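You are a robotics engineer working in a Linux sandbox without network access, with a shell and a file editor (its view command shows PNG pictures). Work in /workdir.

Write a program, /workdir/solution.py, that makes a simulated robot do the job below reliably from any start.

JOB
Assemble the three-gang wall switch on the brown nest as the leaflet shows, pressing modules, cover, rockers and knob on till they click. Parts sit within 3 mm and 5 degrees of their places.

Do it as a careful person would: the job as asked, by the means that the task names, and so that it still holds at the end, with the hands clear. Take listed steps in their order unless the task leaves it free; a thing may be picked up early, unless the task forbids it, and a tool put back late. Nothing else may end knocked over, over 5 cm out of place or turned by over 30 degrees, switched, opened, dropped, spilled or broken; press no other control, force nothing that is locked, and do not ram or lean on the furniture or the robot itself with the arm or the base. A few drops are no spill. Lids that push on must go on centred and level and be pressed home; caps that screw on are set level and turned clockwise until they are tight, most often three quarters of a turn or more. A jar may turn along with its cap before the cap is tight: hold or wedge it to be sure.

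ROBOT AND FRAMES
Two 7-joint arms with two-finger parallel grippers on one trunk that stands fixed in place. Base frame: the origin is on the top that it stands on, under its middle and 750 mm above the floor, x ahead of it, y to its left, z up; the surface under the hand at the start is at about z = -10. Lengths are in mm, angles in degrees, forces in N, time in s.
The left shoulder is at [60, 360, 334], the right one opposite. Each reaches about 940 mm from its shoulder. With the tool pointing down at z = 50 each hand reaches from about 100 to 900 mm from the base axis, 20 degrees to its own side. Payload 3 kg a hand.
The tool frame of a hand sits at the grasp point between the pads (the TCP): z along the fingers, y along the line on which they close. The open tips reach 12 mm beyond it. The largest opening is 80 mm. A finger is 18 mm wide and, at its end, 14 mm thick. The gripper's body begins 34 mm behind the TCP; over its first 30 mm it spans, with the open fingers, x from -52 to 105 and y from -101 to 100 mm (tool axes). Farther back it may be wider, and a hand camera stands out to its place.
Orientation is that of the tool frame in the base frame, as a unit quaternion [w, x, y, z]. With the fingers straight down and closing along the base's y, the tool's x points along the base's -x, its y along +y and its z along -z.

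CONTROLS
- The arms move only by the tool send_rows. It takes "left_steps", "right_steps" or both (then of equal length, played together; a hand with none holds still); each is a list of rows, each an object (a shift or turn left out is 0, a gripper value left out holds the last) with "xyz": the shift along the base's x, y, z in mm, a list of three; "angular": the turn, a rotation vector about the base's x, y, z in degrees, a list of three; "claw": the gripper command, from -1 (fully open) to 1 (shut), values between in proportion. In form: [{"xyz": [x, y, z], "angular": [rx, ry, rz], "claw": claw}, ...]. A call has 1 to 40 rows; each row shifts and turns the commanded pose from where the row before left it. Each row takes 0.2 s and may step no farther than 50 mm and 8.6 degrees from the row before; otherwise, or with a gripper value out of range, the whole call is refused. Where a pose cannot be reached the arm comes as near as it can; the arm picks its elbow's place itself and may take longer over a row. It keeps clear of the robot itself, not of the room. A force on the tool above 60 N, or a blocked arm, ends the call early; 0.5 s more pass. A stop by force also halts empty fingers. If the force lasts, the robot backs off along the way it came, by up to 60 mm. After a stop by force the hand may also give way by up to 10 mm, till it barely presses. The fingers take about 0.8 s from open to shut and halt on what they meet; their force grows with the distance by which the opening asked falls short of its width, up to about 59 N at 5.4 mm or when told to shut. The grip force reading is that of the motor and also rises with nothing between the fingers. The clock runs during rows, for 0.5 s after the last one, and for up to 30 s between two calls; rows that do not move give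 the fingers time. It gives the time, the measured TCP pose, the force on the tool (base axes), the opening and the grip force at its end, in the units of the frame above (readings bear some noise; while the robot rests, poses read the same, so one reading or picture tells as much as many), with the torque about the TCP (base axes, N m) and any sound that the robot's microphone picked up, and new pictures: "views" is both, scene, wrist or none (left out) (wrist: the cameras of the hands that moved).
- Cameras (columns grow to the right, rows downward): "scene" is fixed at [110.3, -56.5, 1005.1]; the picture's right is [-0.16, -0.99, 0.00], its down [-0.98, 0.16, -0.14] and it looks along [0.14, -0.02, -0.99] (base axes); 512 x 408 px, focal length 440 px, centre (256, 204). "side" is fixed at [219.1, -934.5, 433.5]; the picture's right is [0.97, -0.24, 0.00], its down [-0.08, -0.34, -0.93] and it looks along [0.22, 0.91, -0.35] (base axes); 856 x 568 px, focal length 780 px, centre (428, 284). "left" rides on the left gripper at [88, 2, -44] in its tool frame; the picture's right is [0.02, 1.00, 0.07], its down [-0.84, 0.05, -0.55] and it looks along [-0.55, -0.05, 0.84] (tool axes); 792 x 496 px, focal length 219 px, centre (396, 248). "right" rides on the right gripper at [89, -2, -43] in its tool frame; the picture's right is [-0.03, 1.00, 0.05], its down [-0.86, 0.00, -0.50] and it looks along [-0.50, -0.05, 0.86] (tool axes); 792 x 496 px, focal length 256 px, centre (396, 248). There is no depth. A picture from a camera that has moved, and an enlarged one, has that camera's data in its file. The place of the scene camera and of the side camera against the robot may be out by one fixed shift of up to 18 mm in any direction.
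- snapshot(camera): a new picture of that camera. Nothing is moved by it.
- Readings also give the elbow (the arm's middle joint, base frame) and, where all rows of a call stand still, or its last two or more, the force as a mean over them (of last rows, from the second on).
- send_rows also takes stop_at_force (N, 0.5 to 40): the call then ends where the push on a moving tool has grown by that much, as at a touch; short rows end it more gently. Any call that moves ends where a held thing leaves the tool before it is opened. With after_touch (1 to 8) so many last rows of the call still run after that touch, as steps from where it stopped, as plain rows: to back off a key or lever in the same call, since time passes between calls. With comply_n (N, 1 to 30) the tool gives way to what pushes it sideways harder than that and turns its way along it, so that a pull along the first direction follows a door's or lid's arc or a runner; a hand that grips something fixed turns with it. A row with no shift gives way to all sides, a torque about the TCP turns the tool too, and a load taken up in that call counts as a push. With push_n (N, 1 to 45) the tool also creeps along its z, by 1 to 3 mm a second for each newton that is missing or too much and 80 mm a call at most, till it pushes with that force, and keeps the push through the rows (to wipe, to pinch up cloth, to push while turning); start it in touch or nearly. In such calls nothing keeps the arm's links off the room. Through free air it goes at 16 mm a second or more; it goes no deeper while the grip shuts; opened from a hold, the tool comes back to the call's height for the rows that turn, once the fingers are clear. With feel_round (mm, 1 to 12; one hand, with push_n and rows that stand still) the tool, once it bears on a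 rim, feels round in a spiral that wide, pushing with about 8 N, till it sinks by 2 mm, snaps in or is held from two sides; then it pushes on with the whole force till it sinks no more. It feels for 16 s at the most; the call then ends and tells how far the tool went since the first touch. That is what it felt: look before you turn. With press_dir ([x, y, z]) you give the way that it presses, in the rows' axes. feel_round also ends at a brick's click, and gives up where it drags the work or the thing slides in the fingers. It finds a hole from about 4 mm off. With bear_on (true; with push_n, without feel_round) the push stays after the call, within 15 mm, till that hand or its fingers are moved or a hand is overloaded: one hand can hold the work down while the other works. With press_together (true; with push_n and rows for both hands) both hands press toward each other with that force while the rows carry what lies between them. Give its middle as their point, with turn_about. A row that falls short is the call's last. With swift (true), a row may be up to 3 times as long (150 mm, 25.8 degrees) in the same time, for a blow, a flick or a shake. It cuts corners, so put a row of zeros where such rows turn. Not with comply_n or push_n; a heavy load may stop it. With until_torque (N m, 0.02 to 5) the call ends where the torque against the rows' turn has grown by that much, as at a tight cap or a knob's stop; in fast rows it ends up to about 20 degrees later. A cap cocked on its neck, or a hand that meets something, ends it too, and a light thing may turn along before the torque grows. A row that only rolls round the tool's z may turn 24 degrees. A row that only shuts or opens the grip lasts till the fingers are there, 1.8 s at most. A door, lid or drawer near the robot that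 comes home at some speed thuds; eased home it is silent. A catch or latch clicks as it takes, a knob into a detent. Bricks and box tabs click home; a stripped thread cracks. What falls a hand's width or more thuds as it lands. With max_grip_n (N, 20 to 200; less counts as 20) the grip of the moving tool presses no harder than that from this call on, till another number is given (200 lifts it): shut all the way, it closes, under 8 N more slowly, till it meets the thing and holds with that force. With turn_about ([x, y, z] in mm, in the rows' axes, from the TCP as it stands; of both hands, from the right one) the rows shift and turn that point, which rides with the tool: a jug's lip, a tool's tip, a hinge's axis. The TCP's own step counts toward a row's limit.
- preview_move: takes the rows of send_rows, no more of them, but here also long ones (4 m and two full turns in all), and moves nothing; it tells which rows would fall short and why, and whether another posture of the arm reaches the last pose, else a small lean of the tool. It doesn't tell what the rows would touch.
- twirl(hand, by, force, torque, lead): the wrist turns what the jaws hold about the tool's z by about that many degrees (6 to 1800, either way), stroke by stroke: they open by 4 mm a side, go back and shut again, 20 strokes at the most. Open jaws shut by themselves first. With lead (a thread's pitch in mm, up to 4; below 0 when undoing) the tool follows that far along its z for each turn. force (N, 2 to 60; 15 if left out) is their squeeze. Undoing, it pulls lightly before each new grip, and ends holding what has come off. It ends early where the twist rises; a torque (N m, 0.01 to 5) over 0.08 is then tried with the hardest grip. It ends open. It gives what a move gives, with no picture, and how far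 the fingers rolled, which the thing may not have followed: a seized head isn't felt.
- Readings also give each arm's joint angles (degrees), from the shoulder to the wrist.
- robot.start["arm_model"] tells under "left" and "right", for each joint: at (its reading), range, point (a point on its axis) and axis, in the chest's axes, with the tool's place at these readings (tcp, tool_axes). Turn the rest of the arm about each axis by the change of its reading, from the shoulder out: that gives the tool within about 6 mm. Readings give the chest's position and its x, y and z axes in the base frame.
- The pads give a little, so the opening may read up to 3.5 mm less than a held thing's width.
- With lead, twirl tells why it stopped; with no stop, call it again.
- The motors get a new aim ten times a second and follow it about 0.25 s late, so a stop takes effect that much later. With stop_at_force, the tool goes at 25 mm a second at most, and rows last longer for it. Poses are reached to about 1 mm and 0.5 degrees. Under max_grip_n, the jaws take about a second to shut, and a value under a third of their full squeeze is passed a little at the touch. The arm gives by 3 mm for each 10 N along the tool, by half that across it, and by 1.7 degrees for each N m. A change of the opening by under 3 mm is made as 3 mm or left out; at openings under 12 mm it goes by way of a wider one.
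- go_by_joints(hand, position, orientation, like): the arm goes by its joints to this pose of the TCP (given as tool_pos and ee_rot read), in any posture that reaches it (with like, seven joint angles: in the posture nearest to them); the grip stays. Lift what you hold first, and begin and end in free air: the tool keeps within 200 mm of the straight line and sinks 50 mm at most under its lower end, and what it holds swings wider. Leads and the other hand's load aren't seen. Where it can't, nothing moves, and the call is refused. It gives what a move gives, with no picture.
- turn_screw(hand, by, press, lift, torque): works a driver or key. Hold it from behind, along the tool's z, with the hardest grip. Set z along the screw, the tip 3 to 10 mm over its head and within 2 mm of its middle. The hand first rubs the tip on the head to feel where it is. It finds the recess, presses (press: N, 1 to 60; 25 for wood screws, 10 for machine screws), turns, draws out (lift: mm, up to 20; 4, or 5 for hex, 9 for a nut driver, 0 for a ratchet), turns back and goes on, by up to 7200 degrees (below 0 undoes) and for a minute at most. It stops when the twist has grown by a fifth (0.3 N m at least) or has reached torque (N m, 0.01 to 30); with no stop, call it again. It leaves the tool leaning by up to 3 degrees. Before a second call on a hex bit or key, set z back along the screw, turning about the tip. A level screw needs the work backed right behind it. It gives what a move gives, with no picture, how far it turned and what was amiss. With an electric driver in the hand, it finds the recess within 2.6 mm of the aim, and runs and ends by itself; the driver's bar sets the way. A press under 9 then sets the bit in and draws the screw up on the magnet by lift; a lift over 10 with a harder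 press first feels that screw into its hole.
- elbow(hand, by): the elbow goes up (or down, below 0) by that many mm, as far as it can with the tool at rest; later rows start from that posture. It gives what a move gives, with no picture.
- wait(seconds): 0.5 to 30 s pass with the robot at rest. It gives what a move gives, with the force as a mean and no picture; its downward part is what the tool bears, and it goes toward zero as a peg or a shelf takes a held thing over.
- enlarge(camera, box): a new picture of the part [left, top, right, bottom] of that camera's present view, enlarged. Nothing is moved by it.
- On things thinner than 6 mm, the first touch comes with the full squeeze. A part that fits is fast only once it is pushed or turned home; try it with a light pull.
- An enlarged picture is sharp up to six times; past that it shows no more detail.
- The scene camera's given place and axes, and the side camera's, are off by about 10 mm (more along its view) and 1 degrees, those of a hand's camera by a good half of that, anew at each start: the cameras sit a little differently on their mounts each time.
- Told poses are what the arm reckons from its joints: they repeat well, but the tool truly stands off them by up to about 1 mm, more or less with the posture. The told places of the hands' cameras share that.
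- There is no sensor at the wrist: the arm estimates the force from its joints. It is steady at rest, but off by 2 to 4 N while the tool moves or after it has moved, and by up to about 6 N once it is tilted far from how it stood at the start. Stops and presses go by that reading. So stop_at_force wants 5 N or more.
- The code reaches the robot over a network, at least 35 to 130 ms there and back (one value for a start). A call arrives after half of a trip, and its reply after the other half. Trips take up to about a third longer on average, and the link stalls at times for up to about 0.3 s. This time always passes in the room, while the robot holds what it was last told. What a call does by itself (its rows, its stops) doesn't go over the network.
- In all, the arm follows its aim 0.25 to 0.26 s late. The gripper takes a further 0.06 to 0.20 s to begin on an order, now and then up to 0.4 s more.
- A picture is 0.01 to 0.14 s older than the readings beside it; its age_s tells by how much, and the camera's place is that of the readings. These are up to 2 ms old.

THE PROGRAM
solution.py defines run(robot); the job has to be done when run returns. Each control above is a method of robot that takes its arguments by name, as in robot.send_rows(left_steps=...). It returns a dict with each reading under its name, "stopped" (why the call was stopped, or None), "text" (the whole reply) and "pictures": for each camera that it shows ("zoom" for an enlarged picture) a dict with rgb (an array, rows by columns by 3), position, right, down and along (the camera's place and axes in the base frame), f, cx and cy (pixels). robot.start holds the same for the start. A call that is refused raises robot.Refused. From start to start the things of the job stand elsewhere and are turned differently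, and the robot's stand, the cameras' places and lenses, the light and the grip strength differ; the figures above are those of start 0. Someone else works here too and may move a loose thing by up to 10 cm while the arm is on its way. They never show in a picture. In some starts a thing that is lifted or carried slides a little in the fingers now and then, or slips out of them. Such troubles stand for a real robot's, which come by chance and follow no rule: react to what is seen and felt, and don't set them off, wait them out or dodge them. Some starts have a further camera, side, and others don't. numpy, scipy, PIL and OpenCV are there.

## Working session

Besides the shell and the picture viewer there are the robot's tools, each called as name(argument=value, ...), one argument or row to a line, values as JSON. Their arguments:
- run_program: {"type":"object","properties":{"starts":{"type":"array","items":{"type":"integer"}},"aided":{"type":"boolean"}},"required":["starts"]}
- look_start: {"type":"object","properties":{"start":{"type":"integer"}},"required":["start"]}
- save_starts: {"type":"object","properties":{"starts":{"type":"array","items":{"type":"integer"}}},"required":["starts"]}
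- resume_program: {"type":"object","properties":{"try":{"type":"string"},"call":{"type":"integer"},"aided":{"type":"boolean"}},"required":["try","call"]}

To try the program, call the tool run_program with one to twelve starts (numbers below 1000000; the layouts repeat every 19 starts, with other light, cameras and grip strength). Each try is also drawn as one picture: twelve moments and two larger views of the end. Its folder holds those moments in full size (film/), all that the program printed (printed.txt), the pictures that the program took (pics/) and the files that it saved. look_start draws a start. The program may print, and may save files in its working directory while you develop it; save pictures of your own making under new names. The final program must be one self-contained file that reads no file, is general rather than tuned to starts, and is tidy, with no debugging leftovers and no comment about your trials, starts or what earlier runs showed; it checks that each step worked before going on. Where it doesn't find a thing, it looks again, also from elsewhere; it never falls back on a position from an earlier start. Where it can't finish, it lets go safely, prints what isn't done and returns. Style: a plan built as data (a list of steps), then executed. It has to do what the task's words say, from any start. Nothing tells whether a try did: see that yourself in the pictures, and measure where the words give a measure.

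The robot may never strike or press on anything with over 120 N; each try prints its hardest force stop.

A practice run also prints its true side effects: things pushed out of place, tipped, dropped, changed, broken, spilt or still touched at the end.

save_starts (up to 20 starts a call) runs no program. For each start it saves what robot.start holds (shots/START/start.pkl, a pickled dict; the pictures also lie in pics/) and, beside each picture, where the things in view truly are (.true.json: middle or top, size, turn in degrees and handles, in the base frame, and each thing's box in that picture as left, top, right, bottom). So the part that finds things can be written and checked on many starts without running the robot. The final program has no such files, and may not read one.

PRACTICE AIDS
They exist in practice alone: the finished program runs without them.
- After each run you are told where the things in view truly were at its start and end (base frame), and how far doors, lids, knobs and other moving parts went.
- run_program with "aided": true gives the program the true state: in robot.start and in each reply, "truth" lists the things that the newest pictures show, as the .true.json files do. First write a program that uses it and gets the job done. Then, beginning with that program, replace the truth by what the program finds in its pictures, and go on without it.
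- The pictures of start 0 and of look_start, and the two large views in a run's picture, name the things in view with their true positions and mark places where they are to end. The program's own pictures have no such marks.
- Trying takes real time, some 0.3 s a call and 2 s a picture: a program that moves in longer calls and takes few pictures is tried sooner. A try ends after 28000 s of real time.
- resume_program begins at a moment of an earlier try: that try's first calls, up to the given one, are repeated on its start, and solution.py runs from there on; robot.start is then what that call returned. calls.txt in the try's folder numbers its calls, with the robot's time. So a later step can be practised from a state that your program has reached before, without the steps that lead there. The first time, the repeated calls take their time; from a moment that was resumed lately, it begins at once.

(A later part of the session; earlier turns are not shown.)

```bash
cd /workdir && cat src/g_bench.py src/h_plan.py
```

```text
# ----------------------------------------------------------------------------------------------
# What is known of the bench
# ----------------------------------------------------------------------------------------------

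CELL, COARSE, VOXEL = 2, 4, 8
LOW = 30    # the relief has tall things only up to this height
UNSEEN = 24     # how high a part reaches that has come to lie somewhere unnoticed
HANDY = (360, 0)    # where both hands work at ease
MAP_CORNER = np.array([-240, -1040])
MAP_PLACES = MAP_CORNER + CELL * lattice(np.arange(600) + 0.5, np.arange(1040) + 0.5)
COARSE_PLACES = MAP_PLACES[COARSE // 2::COARSE, COARSE // 2::COARSE]


def map_cells(points):
    cells = ((points[..., :2] - MAP_CORNER) / CELL).astype(int)
    return tuple(cells[..., axis].clip(0, MAP_PLACES.shape[axis] - 1) for axis in (0, 1))


def raise_map(heights, shape, pose):
    window = tuple(slice(cells.min(), cells.max() + 1) for cells in map_cells(apply(pose, shape.points)))
    tops = shape.heights(pose, MAP_PLACES[window].reshape(-1, 2))
    heights[window] = np.maximum(heights[window], tops.reshape(heights[window].shape))


class Relief:
    """How high things reach over each spot of the bench."""

    def __init__(self, heights):
        self.maps = {0: heights}

    def headroom(self, points, margin):
        """How far the lowest of each set of points stays over all that stands within a margin of it."""
        if margin not in self.maps:
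            self.maps[margin] = cv2.dilate(self.maps[0], disc(margin / CELL))
        return (points[..., 2] - self.maps[margin][map_cells(points)]).min(-1)


class Bench:
    def __init__(self, hands):
        self.things = make_things()
        self.nest = self.things["nest"]
        self.stand = Thing("stand", stand_shape())
        self.leaflet = Thing("leaflet", leaflet_shape())
        self.table, self.size = -10.0, 0.98
        self.robot_parts = [(POST, np.eye(4))] + [(ARM_BASE, shift(*hand.shoulder[:2])) for hand in hands]
        self.plates = [(ARM_PLATE, shift(*hand.shoulder[:2])) for hand in hands]
        self.keep_off = [((0, 0), 0, 500, 36)]  # upright capsules: place, low end, high end and radius
        self.keep_off += [(hand.shoulder[:2], low, hand.shoulder[2], radius)
                          for hand in hands for low, radius in ((0, 90), (hand.shoulder[2], 115))]
        self.bare = np.zeros(COARSE_PLACES.shape[:2], bool)
        self.ground = self.distances = None

    def fixtures(self):
        return self.robot_parts + ([] if self.leaflet.pose is None else [(EASEL, self.leaflet.pose)])

    def small_things(self, but=None):
        return [(thing.shape, thing.pose) for thing in (*self.things.values(), self.stand)
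                if thing.pose is not None and thing is not but]

    def facing_front(self, pose):
        return max(pose, pose @ turn(z=180), key=lambda each: each[:3, 1] @ self.leaflet.pose[:3, 1])

    def note_bare_mat(self, view):
        pixels = view.project(np.insert(COARSE_PLACES, 2, self.table, -1))
        bare = (likeness(view, pixels)["mat"] > 0.6) & unexplained(view, pixels)
        self.bare |= ndimage.binary_opening(bare, np.ones((3, 3)))

    def map_ground(self):
        """Maps what stays put. Whatever hides the mat and is not known counts as a stack of boxes."""
        ground = np.full(MAP_PLACES.shape[:2], self.table, np.float32)
        for shape, pose in self.fixtures():
            raise_map(ground, shape, pose)
        self.ground = ground
        heights = self.relief().maps[0]
        for shape, pose in self.plates:
            raise_map(heights, shape, shift(z=20) @ pose)
        known = heights[::COARSE, ::COARSE] > self.table + 1
        clutter = ndimage.binary_opening(~self.bare & ~ndimage.binary_dilation(known, disc(3)), disc(2))
        clutter = ndimage.binary_dilation(clutter, disc(2)) & ~self.bare & ~known
        ground[clutter.repeat(COARSE, 0).repeat(COARSE, 1)] = self.table + 135
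        self.ground = np.minimum(ground, np.float32(self.table + LOW))
        levels = VOXEL * np.arange(0.5, 80)
        air = ground[COARSE // 2::COARSE, COARSE // 2::COARSE, None] < np.maximum(levels, self.table + 1)
        self.distances = VOXEL * (ndimage.distance_transform_edt(air) - 0.5)
        for place, low, high, radius in self.keep_off:
            gaps = np.hypot(norm(COARSE_PLACES - place)[..., None], levels - levels.clip(low, high))
            self.distances = np.minimum(self.distances, gaps - radius)

    def room(self, points, radius=0):
        """How far each set of balls stays from all tall things and, if they have a radius, over all low ones."""
        voxels = np.moveaxis((points - [*MAP_CORNER, 0]) / VOXEL - 0.5, -1, 0)
        gaps = ndimage.map_coordinates(self.distances, voxels, order=1, mode="nearest")
        return (np.minimum(gaps, points[..., 2] - self.table - 20) if radius else gaps).min(-1) - radius

    def relief(self, but=None, floor=0):
        heights = np.maximum(self.ground, np.float32(self.table + floor))
        for shape, pose in self.small_things(but):
            raise_map(heights, shape, pose)
        return Relief(heights)

    def relief_of(self, shape, pose):
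        heights = np.full_like(self.ground, self.table)
        raise_map(heights, shape, pose)
        return Relief(heights)

    def free_spots(self, part, count):
        """Some places on the bare mat, between the part and the nest, where it can be set down."""
        rise = self.relief(part).maps[0][::COARSE, ::COARSE] - self.table
        room = VOXEL * ndimage.distance_transform_edt(rise < 1)
        cost = (0.15 * norm(COARSE_PLACES - part.last_place[:2]) + 0.2 * norm(COARSE_PLACES - self.nest.middle[:2])
                + 0.2 * norm(COARSE_PLACES - HANDY) + 1.5 * np.maximum(220 - self.distances[..., 15], 0))
        cost[room < part.shape.radius + 32] = np.inf
        spots = []
        while len(spots) < count and np.isfinite(cost.min()):
            spots.append(COARSE_PLACES[np.unravel_index(cost.argmin(), cost.shape)])
            cost[norm(COARSE_PLACES - spots[-1]) < 130] = np.inf
        return spots


# ----------------------------------------------------------------------------------------------
# Ways through free air
# ----------------------------------------------------------------------------------------------


def crowding(room):
    return np.where(room > 5, 2 * np.clip(1 - room / 35, 0, 1) ** 2, np.inf)


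class Arms:
    """Both hands, of which one works while the other is parked."""

    def __init__(self, link):
        self.left, self.right = self.hands = [Hand(link, side) for side in ("left", "right")]
        self.bench = Bench(self.hands)
        self.active = self.right

    def stances(self, hand, tools):
        """Postures for these tool poses, the index of each one's pose, and how awkward each is."""
        postures, indices = hand.chain.solve(tools)
        _, balls, hinges = hand.chain.bulk(postures)
        cramp = 4 * (np.clip(1 - hand.chain.margins(postures) / 18, 0, 1) ** 2).sum(1)
        twist = 1.5 * hinges[:, 2] ** 2 + (postures[:, 4] / 160) ** 2
        return postures, indices, cramp + twist + crowding(self.bench.room(balls, ARM_RADIUS))

    def strain(self, hand, tools, relief):
        """How awkward each tool pose is for a hand: 0 if it is easy, infinite if it cannot be taken."""
        costs, body = np.full(len(tools), np.inf), apply_each(tools, HAND_POINTS)
        free = np.flatnonzero(relief.headroom(body, 6) > 4)
        _, indices, efforts = self.stances(hand, tools[free])
        np.minimum.at(costs, free[indices], efforts)
        costs[free] += crowding(self.bench.room(body[free]))
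        for pose in hand.shunned:
            costs += 6 * (np.abs((tools - pose) * [60, 60, 60, 1]).max((1, 2)) < 10)
        return costs

    def room(self, hand, postures):
        tools, balls, _ = hand.chain.bulk(postures)
        return np.minimum(self.bench.room(apply_each(tools, HAND_POINTS)), self.bench.room(balls, ARM_RADIUS))

    def ladder(self, hand, posture, least):
        """The postures through which an arm passes as its tool goes straight up, from the least height on."""
        rungs, tool = [], hand.chain.tool_at(posture)
        room = min(self.room(hand, posture[None])[0] - 3, 5)
        for height in (0, 18, 36, 55, 80, 110, 145, 185, 230, 280, 330):
            posture = hand.chain.follow(posture, shift(z=least + height) @ tool)
            if posture is None or self.room(hand, posture[None])[0] < room:
                break
            rungs.append(tuple(posture))
        return rungs

    def way(self, hand, start, pose, above, tips, lift=0):
        """Postures between which the arm can swing, from straight over a posture to straight over a pose; or None.

        tips: points on the fingers and on what they hold.
        """
        relief, body = self.bench.relief(floor=UNSEEN), np.vstack([HAND_POINTS, tips])

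        @cache
        def free(a, b):
            span = np.abs(np.subtract(a, b)).max()
            postures = np.linspace(a, b, int(span / 2.5) + 3)
            tools = hand.chain.state(postures)[0]
            path = tools[:, :3, 3]
            stray = norm(path[:, None] - np.linspace(path[0], path[-1], 20)).min(1).max()
            arch = np.minimum(8 + span * (0.5 - np.abs(np.linspace(-0.5, 0.5, len(path)))), 35)
            if stray > 180 or path[:, 2].min() < path[[0, -1], 2].min() - 40:
                return False
            room = self.room(hand, postures)
            return (np.all(relief.headroom(apply_each(tools, body), 10) > arch)
                    and np.all(room > np.minimum(arch + room[[0, -1]].min() - 14, 18)))

        goals, _, efforts = self.stances(hand, pose[None])
        ups, random = self.ladder(hand, start, lift), np.random.default_rng(0)
        for goal in goals[np.argsort(efforts)[:np.isfinite(efforts).sum()][:12:3]]:
            ends = sorted(itertools.product(enumerate(ups), enumerate(self.ladder(hand, goal, max(above, lift)))),
                          key=lambda pair: pair[0][0] + pair[1][0])
            easy = [((each[0] + each[2]).clip(-99, 99), -20, 0, 130, 0, 70, each[6]) for each in (start, goal)]
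            others = random.normal((start + goal + sum(np.array(easy))) / 4, 25, (30, 7))
            others = map(tuple, others[hand.chain.margins(others).min(1) > 5])
            for stops, ((_, up), (_, down)) in itertools.product(((), *zip(easy), easy, *zip(others)), ends):
                if all(itertools.starmap(free, itertools.pairwise((up, *stops, down)))):
                    return np.array([up, *stops, down])
        return None

    def go(self, hand, pose, above=0.0, load=()):
        """Takes a hand to so far above a pose to which it can then go straight down. Tells whether it got there."""
        tips = np.vstack([finger_points(hand.opening), *load])
        for lift in (0, 80):
            way = self.way(hand, hand.reading("joint angles"), pose, above, tips, lift)
            if way is None:
                break
            if hand is not self.active:
                self.park()
                self.active = hand
            if hand.swing(way, 90 if load else 300) and hand.can_reach(pose):
                hand.move(shift(z=above) @ pose)
                return True
        hand.shunned.append(pose)
        return False

    def park(self):
        if not self.go(self.active, self.active.parking):
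            raise Trouble(f"the {self.active.side} hand finds no way out")

    def go_to_any(self, poses, costs=0.0, above=0.0):
        """Takes the handiest hand to so far above the best of these poses and returns that pose's index."""
        relief = self.bench.relief()
        table = np.array([self.strain(hand, np.reshape(poses, (-1, 4, 4)), relief) + costs + 1.5 * (hand is not self.active)
                          + [apart(hand.pose, pose) / 400 for pose in poses] for hand in self.hands])
        for side, index in zip(*np.unravel_index(np.argsort(table, None)[:8], table.shape)):
            if np.isfinite(table[side, index]) and self.go(self.hands[side], poses[index], above):
                return index
        raise Trouble("neither hand can get there")


# ----------------------------------------------------------------------------------------------
# Choosing grips and moves
# ----------------------------------------------------------------------------------------------

PLAY, LOOK_HEIGHT, AWKWARD, DRAG = 3.0, 38, 6, 55
TOPPLE = 50     # a part that is set down with more lean than this falls toward the hand,
RETREAT = shift(z=-75)  # which then draws back like this
TILTS = (-27, -24, -21, -12, 0, 12, 24, 36, 48)


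@dataclass(eq=False)
class Grip:
    hold: np.ndarray    # the tool's pose in the part's frame
    width: float
    bite: float         # how far the fingertips reach below the middle of the faces
    cost: float


@dataclass(eq=False)
class Move:
    hand: Hand
    grip: Grip
    take: np.ndarray    # the tool's pose where it grips
    goal: np.ndarray    # the part's pose where it is put
    cost: float
    to_seat: bool = False


def grips(part, pose, relief):
    """The grips in which the fingers get around a part that lies at this pose."""
    found = []
    for pinch in part.pinches:
        point, axis = apply(pose, pinch.point), rigid(pose)[:3, :3] @ pinch.axis
        if abs(axis[2]) > 0.45:
            continue
        width = pinch.width * size_of(pose)
        fingers = np.vstack([finger_points(width), finger_points(width + 2 * PLAY)])
        down = axis[2] * axis - [0, 0, 1]
        for across, tilt in itertools.product((axis, -axis), TILTS):
            lean = turn(y=tilt) @ shift(z=-PAD_MIDDLE)
            tool = frame(point, [np.cross(across, down), across, down]) @ lean
            depth = apply(lean, fingers)[:, 2].max()
            bite = min(pinch.bite, depth, depth + relief.headroom(apply(tool, fingers), 2) - 0.9)
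            tool = shift(z=depth - bite) @ tool
            own = apply(inv(tool) @ pose, part.shape.edge_samples[0][::2])
            beside = np.column_stack([own[:, 0], np.abs(own[:, 1]) - width / 2 - PLAY, own[:, 2]])
            if bite > 0.8 and all(solid.distance(points).min() > 0 for shape, points in
                                  ((FINGER, beside), (KNUCKLE, beside), (PALM, own)) for solid in shape.solids):
                cost = pinch.cost + abs(tilt) / 30 + 2 * (1 - bite / min(pinch.bite, depth))
                found.append(Grip(inv(rigid(pose)) @ tool, width, bite, cost))
    return found


def release_gaps(tools, width, relief):
    """How far over these poses the fingers must stay to open freely."""
    fingers = np.vstack([finger_points(width + 2), finger_points(width + 2 * PLAY)])
    return np.maximum(0.7 - relief.headroom(apply_each(tools, fingers), 0), 0)


def hover_height(part, goal, size, relief):
    """How far over its goal a part clears all that stands around that."""
    return max(-relief.headroom(apply(goal @ grow(size), part.shape.edge_samples[0]), 6), 0) + 13


def load_points(part, hold, size):
    return apply(inv(hold) @ grow(size), np.vstack([part.shape.points, part.shape.edge_samples[0][::6]]))


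class Planner:
    """Finds moves for a part: straight to its seat, or else to where it can be gripped better."""

    def __init__(self, arms):
        self.arms, self.bench = arms, arms.bench
        self.tried = {part: [] for part in self.bench.things.values()}

    def moves(self, part, pose, options, goals, drop, relief):
        """The moves that take a part from a pose to one of the goals and let it fall no more than drop."""
        found, takes = [], rigid(pose) @ np.reshape([grip.hold for grip in options], (-1, 4, 4))
        for hand in self.arms.hands:
            for grip, take, effort in zip(options, takes, self.arms.strain(hand, takes, relief)):
                puts = goals @ grip.hold
                fair = (puts[:, 2, 0] > -0.38) & (np.abs(puts[:, 2, 1]) < 0.1) & (puts[:, 2, 2] < 0.1)
                if np.isinf(effort) or not fair.any():
                    continue
                puts = puts[fair]
                gaps = release_gaps(puts, grip.width, relief)
                puts[:, 2, 3] += gaps
                costs = effort + grip.cost + gaps / 5 + self.arms.strain(hand, puts, relief) + (1 + puts[:, 2, 2])
                costs += norm(puts[:, :3, 1] - take[:3, 1]) / 4 + 3 * np.maximum(-puts[:, 2, 0], 0)
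                found += [Move(hand, grip, take, goal, cost)
                          for goal, gap, cost in zip(goals[fair], gaps, costs) if gap <= drop and np.isfinite(cost)]
        return found

    def settled(self, part, pose):
        """The pose that a part takes when it is let go on the table at this one."""
        ups = np.array([attitude[2, :3] for x, y in part.rests for attitude in part.alike(turn(x=x, y=y))])
        up = pose[:3, :3] @ ups[np.argmax(ups @ pose[2, :3])]
        tip_over = turn(*Rotation.align_vectors([0, 0, 1], up)[0].as_rotvec(degrees=True))
        pose = rigid(pose) @ grow(self.bench.size)
        return part.shape.resting(tip_over @ pose, apply(pose, part.shape.middle), self.bench.table)

    def places_to_rest(self, part):
        """Poses on free spots of the table in which the part would stay, and be no less upright than now."""
        bench, attitudes = self.bench, {}
        for (x, y), lean, side in itertools.product(part.rests, (0, 8, 16, *part.leans), (-1, 1)):
            for rest in part.alike(turn(x=x, y=y))[::max(part.folds // 2, 1)]:
                if not lean or rest[2, 2] > (0.9 if lean in part.leans else max(rigid(part.pose)[2, 2] - 0.3, -0.5)):
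                    attitudes[(*rest[2, :3].round(2), side * lean)] = turn(y=side * lean) @ rest @ grow(bench.size)
        places = np.reshape([rigid(part.shape.resting(turn(z=yaw) @ attitude, spot, bench.table))
                             for spot in bench.free_spots(part, 4) for yaw in range(0, 360, 45)
                             for attitude in attitudes.values()], (-1, 4, 4))
        return places if part.folds > 1 else places[places[:, :3, 1] @ part.pose[:3, 1] > 0.5]

    def detours(self, part, options, seats, relief):
        """Moves that lay a part on the table as it has not lain before. Their costs include the way on from there."""
        by_goal, by_rest, grips_at_rest = {}, {}, {}
        for move in self.ranked(self.moves(part, part.pose, options, self.places_to_rest(part), 3, relief)):
            by_goal.setdefault(move.goal.tobytes(), []).append(move)
        for group in by_goal.values():
            rest = self.settled(part, group[0].goal)
            up, place = tuple(rest[2, :3].round(1)), tuple(rest.round(1).flat)
            if up not in grips_at_rest:
                grips_at_rest[up] = grips(part, rest, relief)
            if place not in by_rest:
                onward = self.moves(part, rest, grips_at_rest[up], seats, part.drop, relief)
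                by_rest[place] = (min([move.cost for move in onward], default=12 + 8 * (1 - up[2]) ** 2)
                                  + (apply(rest, part.shape.middle)[2] - self.bench.table) / 5
                                  + 20 * any(apart(rigid(rest), earlier) < 35 for earlier in self.tried[part]))
            lean = norm(turn_between(group[0].goal, rigid(rest)))
            for move in group:
                move.cost += by_rest[place] + min(lean, 30) / 8
                if lean > TOPPLE:
                    move.cost += self.arms.strain(move.hand, (move.goal @ move.grip.hold @ RETREAT)[None], relief)[0]
                if np.isfinite(move.cost):
                    yield move

    def drags(self, part):
        """Tool poses at which shut fingers bear on the part, the shift that drags it from each, and their costs."""
        bench, fingers, relief = self.bench, finger_points(0), self.bench.relief(part)
        alone, edges = bench.relief_of(part.shape, part.pose), apply(part.pose, part.shape.edge_samples[0])
        tools, pulls, costs = [], [], []
        for yaw in range(0, 360, 15):
            way = turn(z=yaw)[:3, 0]
            if relief.headroom(edges + np.linspace(0.1, 1, 10)[:, None, None] * DRAG * way, 0).min() < -2.5:
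                continue
            for share, tilt in itertools.product((0, 0.4, 0.7), (0, 24, 40, 48, 55)):
                spot = part.middle + share * way * ((edges - part.middle) @ way).max()
                tool = pointing(spot, yaw, tilt) @ shift(0.1 * tilt, 0, -TIP)
                tool = shift(z=-alone.headroom(apply(tool, fingers), 0)) @ tool
                if relief.headroom(apply(tool, fingers), 3) > 2:
                    tools.append(tool)
                    pulls.append(shift(*(DRAG * way)))
                    costs.append(share + tilt / 60 + norm((spot + DRAG * way)[:2] - HANDY) / DRAG)
        return tools, pulls, np.array(costs)

    def ranked(self, moves):
        return sorted(moves, key=lambda move: move.cost + 0.8 * (move.hand is not self.arms.active))

    def next_move(self, part, seat):
        """Makes the way to the place over the part where the best move begins, and returns that move or None."""
        arms, relief, seats = self.arms, self.bench.relief(part), np.array(part.alike(seat))
        self.tried[part] += part.alike(rigid(part.pose))
        options, refused = grips(part, part.pose, relief), []
        moves = [replace(move, to_seat=True) for move in self.moves(part, part.pose, options, seats, part.drop, relief)]
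        if all(move.cost > AWKWARD for move in moves):
            moves += self.detours(part, options, seats, relief)
        for move in self.ranked(moves):
            if (move.hand, move.grip) not in refused:
                if arms.go(move.hand, move.take, LOOK_HEIGHT):
                    return move
                refused.append((move.hand, move.grip))
        return None
```

```bash
cd /workdir && cat src/j_job.py
```

```text
# ----------------------------------------------------------------------------------------------
# The job
# ----------------------------------------------------------------------------------------------

COVER_SEAT, ROCKER_SEAT, KNOB_SEAT = GRID_TOP - 3.9, GRID_TOP + 5, GRID_TOP + 10.75
ROUNDS, PRESSES = 24, 3
LIGHT_PUSH, FULL_PUSH = 18, 49


@dataclass(frozen=True)
class Step:
    part: str
    slot: int       # -1 is left, 1 is right
    height: float   # of the part's seat over the nest's foot
    entry: float    # how far over its seat the part begins to engage
    slant: float = 5.0      # how far it may lean and still go home under a push
    hooks: bool = False     # whether it goes on with one edge first
    clicks: bool = True


def make_plan(modules, caps):
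    """The leaflet's steps, given the modules and the parts on them from left to right."""
    return [Step("grid frame", 0, BAR_TOP, 5, clicks=False),
            *(Step(modules[slot + 1], slot, GRID_TOP, 18.2, slant=16) for slot in (0, 1, -1)),
            Step("cover frame", 0, COVER_SEAT, 10, hooks=True),
            *(Step(name, caps.index(name) - 1, ROCKER_SEAT, 5) for name in ("red rocker", "white rocker")),
            Step("knob", caps.index("knob") - 1, KNOB_SEAT, 9, slant=10)]


@dataclass
class Load:
    hold: np.ndarray    # the tool's pose in the held part's frame
    width: float
    origin: np.ndarray  # where the part lay


class Job:
    def __init__(self, robot):
        self.link = Link(robot)
        self.arms = Arms(self.link)
        self.bench, self.scout, self.planner = self.arms.bench, Scout(self.arms), Planner(self.arms)
        self.load = None

    def get_ready(self):
        """Calibrates the cameras high over the bench, maps it and feels for the table's height."""
        for hand in self.arms.hands:
            hand.move(shift(-30, 0, 390 - hand.pose[2, 3]) @ hand.pose, within=5)
        for hand in self.arms.hands:
            for yaw in (0, 30, -30):
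                hand.move(pointing(hand.shoulder + [340, 0, 46], yaw, 55), within=5)
                if hand.calibrate():
                    break
            else:
                raise Trouble(f"the {hand.side} camera does not show its fingers")
        self.arms.left.move(self.arms.left.parking, within=5)
        self.scout.survey()
        self.feel_table()

    def feel_table(self):
        bench = self.bench
        room = VOXEL * ndimage.distance_transform_edt(bench.bare)
        cost = norm(COARSE_PLACES - [350, -100]) + 10 * np.maximum(60 - room, 0)
        spots = COARSE_PLACES.reshape(-1, 2)[np.argsort(cost, None)[:600:20]]
        self.arms.go_to_any([pointing((*spot, bench.table + TIP + 50)) for spot in spots], np.linspace(0, 2, len(spots)))
        hand = self.arms.active
        hand.move(shift(z=-32) @ hand.pose)
        if not hand.feel_toward([shift(z=-40) @ hand.pose], 2, 6):
            raise Trouble("the table was not felt")
        bench.table = hand.pose[2, 3] - TIP - 0.4
        hand.rise(50)

    def find_things(self):
        """Finds the nest and by it the size of things, then all parts and the stand under the grid."""
        bench, scout, nest = self.bench, self.scout, self.bench.nest
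        scout.find(nest)
        if nest.pose is None:
            raise Trouble("the nest was not found")
        bench.map_ground()
        scout.look_from(nest.middle, 230, tilts=(20, 35))
        view = scout.view(nest, apply(nest.pose, nest.shape.points), 10)
        _, nest.pose = scout.judge(view, nest, [nest.pose], (6, 6, 0, 0, 0, 3, 3), 8)
        bench.size = size_of(nest.pose)
        scout.find(*bench.things.values())
        bench.map_ground()
        grid, stand = bench.things["grid frame"], bench.stand
        grid.pose = None
        scout.find(grid)
        if grid.pose is not None and grid.pose[2, 3] > bench.table + STAND_TOP / 2:
            under = grid.pose @ shift(z=-STAND_TOP)
            view = scout.view(stand, apply(under, stand.shape.points), 15)
            stand.pose, _ = fit_pose([view], stand.shape, under, (11, 11, 0, 0, 0, 9, 0), 13)
        bench.map_ground()

    def seat(self, step):
        return rigid(self.bench.nest.pose @ shift(step.slot * SLOT_PITCH, 0, step.height))

    def lies_within(self, step, beside, over, turned):
        """Whether the part lies no farther than that beside its seat and over it, and is turned no more."""
        part, seat = self.bench.things[step.part], self.seat(step)
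        offset = apply(inv(seat), part.pose[:3, 3])
        return (norm(offset[:2]) < beside and abs(offset[2]) < over
                and norm(turn_between(part.nearest_alike(seat, part.pose), rigid(part.pose))) < turned)

    def carry_out(self, step):
        """Brings the part to its seat and presses it home, going by what is seen and heard after each action."""
        part, presses = self.bench.things[step.part], 0
        self.link.clicks = 0
        for _ in range(ROUNDS):
            self.scout.find(part)
            if part.pose is None:
                raise Trouble(f"the {part.name} was not found")
            silent = step.clicks and not self.link.clicks
            home = self.lies_within(step, 4, 3.5, 10) if self.link.clicks else self.lies_within(step, 2, 2.5, 4)
            if home and (not silent or presses == PRESSES):
                part.pose, part.seated = self.seat(step) @ grow(self.bench.size), True
                if silent:
                    print(f"The {part.name} sits in its place, but no click was heard.")
                return
            try:
                if presses < PRESSES and self.lies_within(step, 5, step.entry + 1, step.slant):
                    presses += 1
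                    self.press(part, step)
                else:
                    presses = 0
                    self.bring(part, step)
            except Trouble as trouble:
                print(f"{part.name}: {trouble}; trying again")
                self.let_go(part)
        raise Trouble(f"the {part.name} could not be fitted")

    def bring(self, part, step):
        move = self.reach_for(part, self.seat(step))
        self.pick(part, move)
        self.carry(part, move.goal)
        if move.to_seat:
            self.insert(part, step)
            self.release(part)
            self.inspect(part, step)
        else:
            self.measure_hold(part, self.scout.view(part, apply(self.held_pose(), part.shape.points), 10))
            self.lower(move.goal)
            rest = self.planner.settled(part, self.held_pose())
            topples = norm(turn_between(move.goal, rigid(rest))) > TOPPLE
            self.release(part, topples)
            part.pose = None if topples else rest

    def reach_for(self, part, seat):
        """Brings a hand over the part, sees that it still lies there and returns the move to make."""
        for _ in range(4):
            move = self.planner.next_move(part, seat)
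            if move is None:
                self.dislodge(part)
                raise Trouble("no hand could grip it where it lay")
            move.hand.set_opening(move.grip.width + 2 * PLAY)
            before = part.pose
            if not self.scout.check(part):
                raise Trouble("it is not where it was")
            part.pose = part.nearest_alike(part.pose, before)
            if apart(rigid(before), rigid(part.pose)) < 4:
                return replace(move, take=rigid(part.pose) @ move.grip.hold)
        raise Trouble("it cannot be measured well")

    def dislodge(self, part):
        """Looks again for a part that cannot be gripped and, if it truly lies so, drags it off with the fingertips."""
        before, part.pose = part.pose, None
        self.scout.find(part)
        if part.pose is None or norm(part.middle - apply(before, part.shape.middle)) > 6:
            return
        tools, pulls, costs = self.planner.drags(part)
        index = self.arms.go_to_any(tools, costs, 15)
        hand = self.arms.active
        hand.set_opening(0)
        part.last_place, part.pose = apply(pulls[index], part.middle), None
        hand.feel_toward([shift(z=-4) @ tools[index]], 1.5, 6)
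        hand.send([{}] * 5 + hand.rows([pulls[index] @ hand.pose], 3), push_n=7, press_dir=[0, 0, -1])
        hand.rise(30)

    def pick(self, part, move):
        hand = move.hand
        over = shift(z=apply(part.pose, part.shape.points)[:, 2].max() + TIP + 6 - move.take[2, 3]) @ move.take
        hand.move(over)
        hand.line_up(over, [(0, 0, 0)], 0.5)
        if hand.feel_toward([shift(z=move.take[2, 3] - hand.pose[2, 3]) @ hand.pose], 4, 7):
            if hand.pose[2, 3] > move.take[2, 3] + max(move.grip.bite - 0.5, 2):
                raise Trouble("the fingers met something")
        hand.set_opening(0)
        if not -3.5 < hand.opening - move.grip.width < 3.5:
            raise Trouble(f"the fingers closed to {hand.opening:.0f} mm instead of {move.grip.width:.0f}")
        miss = apply(inv(move.take), hand.pose[:3, 3]) * [1, 0, 1]
        self.load = Load(move.grip.hold @ shift(*miss), hand.opening, rigid(part.pose))
        part.pose = None

    def held_pose(self):
        return self.arms.active.pose @ inv(self.load.hold) @ grow(self.bench.size)

    def carry(self, part, goal):
        hold, size = self.load.hold, self.bench.size
        hover = hover_height(part, goal, size, self.bench.relief(floor=UNSEEN))
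        if not self.arms.go(self.arms.active, goal @ hold, hover, [load_points(part, hold, size)]):
            raise Trouble("there is no way to carry it")

    def measure_hold(self, part, view):
        """Sees how the part sits in the fingers."""
        hand, hold = self.arms.active, self.load.hold
        tool, held = view.pose @ inv(hand.mount), inv(hold) @ grow(self.bench.size)
        change, quality = align([(view, part.shape, lambda by: tool @ nudge(np.eye(4), by) @ held)],
                                (7, 0.4, 7, 3, 12, 2, 0), 9)
        held = nudge(np.eye(4), change) @ held
        if quality < 0.35 or hand.opening < self.load.width - 3 or not colours_fit(view, part.shape, tool @ held):
            raise Trouble("it does not show in the fingers")
        self.load.hold = inv(part.nearest_alike(rigid(held), inv(hold)))

    def aim(self, part, step):
        """Lines the held part up over its seat, by views that show both.

        Returns the seat and how far over it the part must be let go for the fingers to stay clear.
        """
        hand = self.arms.active
        for look in range(5):
            view = self.scout.view_of_work(part, self.held_pose())
            self.measure_hold(part, view)
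            self.scout.follow_work(view)
            seat = part.nearest_alike(self.seat(step), self.held_pose())
            gap = release_gaps((seat @ self.load.hold)[None], self.load.width, self.bench.relief())[0]
            if gap > part.drop + 1.5:
                raise Trouble("it has slid in the fingers")
            over = shift(z=max(step.entry * self.bench.size, gap) + 2.5) @ seat @ self.load.hold
            if look and apart(over, hand.pose) < 1.5:
                break
            hand.move(shift(z=max(hand.pose[2, 3] - over[2, 3], 0)) @ over, pace=10)
            if hand.feel_toward([over], 4, 8):
                hand.rise(6)
        hand.line_up(over, apply(inv(self.load.hold), 0.7 * part.shape.points * [1, 1, 0]), 0.25)
        return seat, gap

    def insert(self, part, step):
        """Sets the held part in as deep as the fingers allow; aims anew if it comes down beside its seat."""
        hand = self.arms.active
        for _ in range(4):
            seat, gap = self.aim(part, step)
            if step.hooks:
                self.hook_on(shift(z=step.entry * self.bench.size) @ seat)
            floor = (seat @ self.load.hold)[2, 3] + gap - step.hooks
            hand.push_down(LIGHT_PUSH, floor)
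            if not self.link.clicks and hand.pose[2, 3] > floor + 2.5:
                self.measure_hold(part, self.scout.view_of_work(part, self.held_pose()))
            if self.link.clicks or norm((self.held_pose() - seat)[:2, 3]) < 2.5:
                return
            hand.rise(15)
        raise Trouble("it does not go in")

    def hook_on(self, level):
        """Dips the held frame's far edge behind the modules and draws it against them, so the near edge clears them."""
        hold = self.load.hold
        far = -np.copysign(1, hold[1, 3])
        dipped = shift(y=-far * WINDOW / 2) @ turn(x=-far * 4) @ shift(y=far * WINDOW / 2)
        stages = (shift(0, 1.5 * far, 2.5), shift(y=1.5 * far) @ dipped, shift(y=-1.8 * far) @ dipped,
                  shift(0, -1.5 * far, -2))
        self.arms.active.feel_toward([level @ stage @ hold for stage in stages], 0.8, 14)

    def lower(self, goal):
        """Lowers the held part straight down till it touches or is level with its goal."""
        hand = self.arms.active
        hand.feel_toward([shift(z=(goal @ self.load.hold)[2, 3] - hand.pose[2, 3]) @ hand.pose], 2, 9)

    def release(self, part, topples=False):
        hand = self.arms.active
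        part.pose = self.held_pose()
        hand.set_opening(self.load.width + 2 * PLAY)
        part.last_place, self.load = part.middle, None
        if topples:
            hand.feel_toward([hand.pose @ RETREAT], 5, 10)
        hand.rise(90 if topples else 30)

    def inspect(self, part, step):
        """Sees how the part lies on its seat; forgets its pose if it is not there."""
        seat = part.nearest_alike(self.seat(step) @ grow(self.bench.size), part.pose)
        view = self.scout.view_of_work(part, shift(z=3) @ seat)
        level = [fit_pose([view], part.shape, seat, (2, 2, 4, 0, 0, 2, 0), 4)]
        askew = [fit_pose([view], part.shape, pose, (3, 3, 6, 8, 8, 3, 0), 6)
                 for pose in (seat, shift(z=step.entry / 2) @ seat, part.pose)]
        quality, pose = better(*(best_of(fit[::-1] for fit in fits if colours_fit(view, part.shape, fit[0]))
                                 for fits in (level, askew)))
        part.pose = pose if quality > 0.4 else None
        self.scout.follow_work(view)

    def press(self, part, step):
        """Sets the fingertips on the part, draws it straight and presses harder and harder till it clicks."""
        bench, seat = self.bench, self.seat(step)
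        others, alone = bench.relief(part), bench.relief_of(part.shape, seat @ grow(bench.size))
        options = []
        for (rank, push), yaw, side in itertools.product(enumerate(part.pushes), (0, 180), (-1, 1)):
            fingers = finger_points(push.opening * bench.size)
            tool = seat @ pointing((side * push.offset, 0, 0), push.yaw + yaw)
            tool = shift(z=-alone.headroom(apply(tool, fingers), 0)) @ tool
            if others.headroom(apply(tool, fingers), 0) > 0.3:
                options.append((tool, push.opening * bench.size, 2 * rank))
        tools, openings, ranks = zip(*options)
        index = self.arms.go_to_any(tools, np.array(ranks), step.entry + 16)
        hand, tool = self.arms.active, tools[index]
        hand.set_opening(openings[index])
        tips = apply(tool, [0, 0, TIP])
        amiss = apply(rigid(part.nearest_alike(part.pose, seat)) @ inv(seat), tips) - tips
        over = shift(z=7) @ shift(*amiss) @ tool
        hand.feel_toward([over], 4, 6)
        hand.line_up(over, [(0, 0, 0)], 0.6)
        hand.push_down(FULL_PUSH if step.clicks else LIGHT_PUSH, tool[2, 3] - 4, -1.3 * amiss[:2])
        hand.rise(45)
        self.inspect(part, step)

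    def let_go(self, part):
        """Puts back what the hand still holds, and takes the fingers clear."""
        hand = self.arms.active
        if self.load is not None:
            hand.rise(15)
            with suppress(Trouble):
                if hand.holds():
                    self.carry(part, self.load.origin)
            if hand.holds():
                self.lower(self.load.origin)
                self.release(part)
            else:
                part.last_place, self.load = hand.pose[:3, 3], None
        if hand.pose[2, 3] < self.bench.table + 110:
            hand.set_opening(hand.opening + PLAY)
            hand.rise(20)


def run(robot):
    job = Job(robot)
    try:
        job.get_ready()
        plan = make_plan(*job.scout.read_leaflet())
        job.find_things()
        for step in plan:
            job.carry_out(step)
    except Trouble as trouble:
        left = [name for name, thing in job.bench.things.items() if thing.pinches and not thing.seated]
        print(f"Stopped because {trouble}. Not fitted: {', '.join(left)}.")
    with suppress(Trouble):
        job.arms.park()
```

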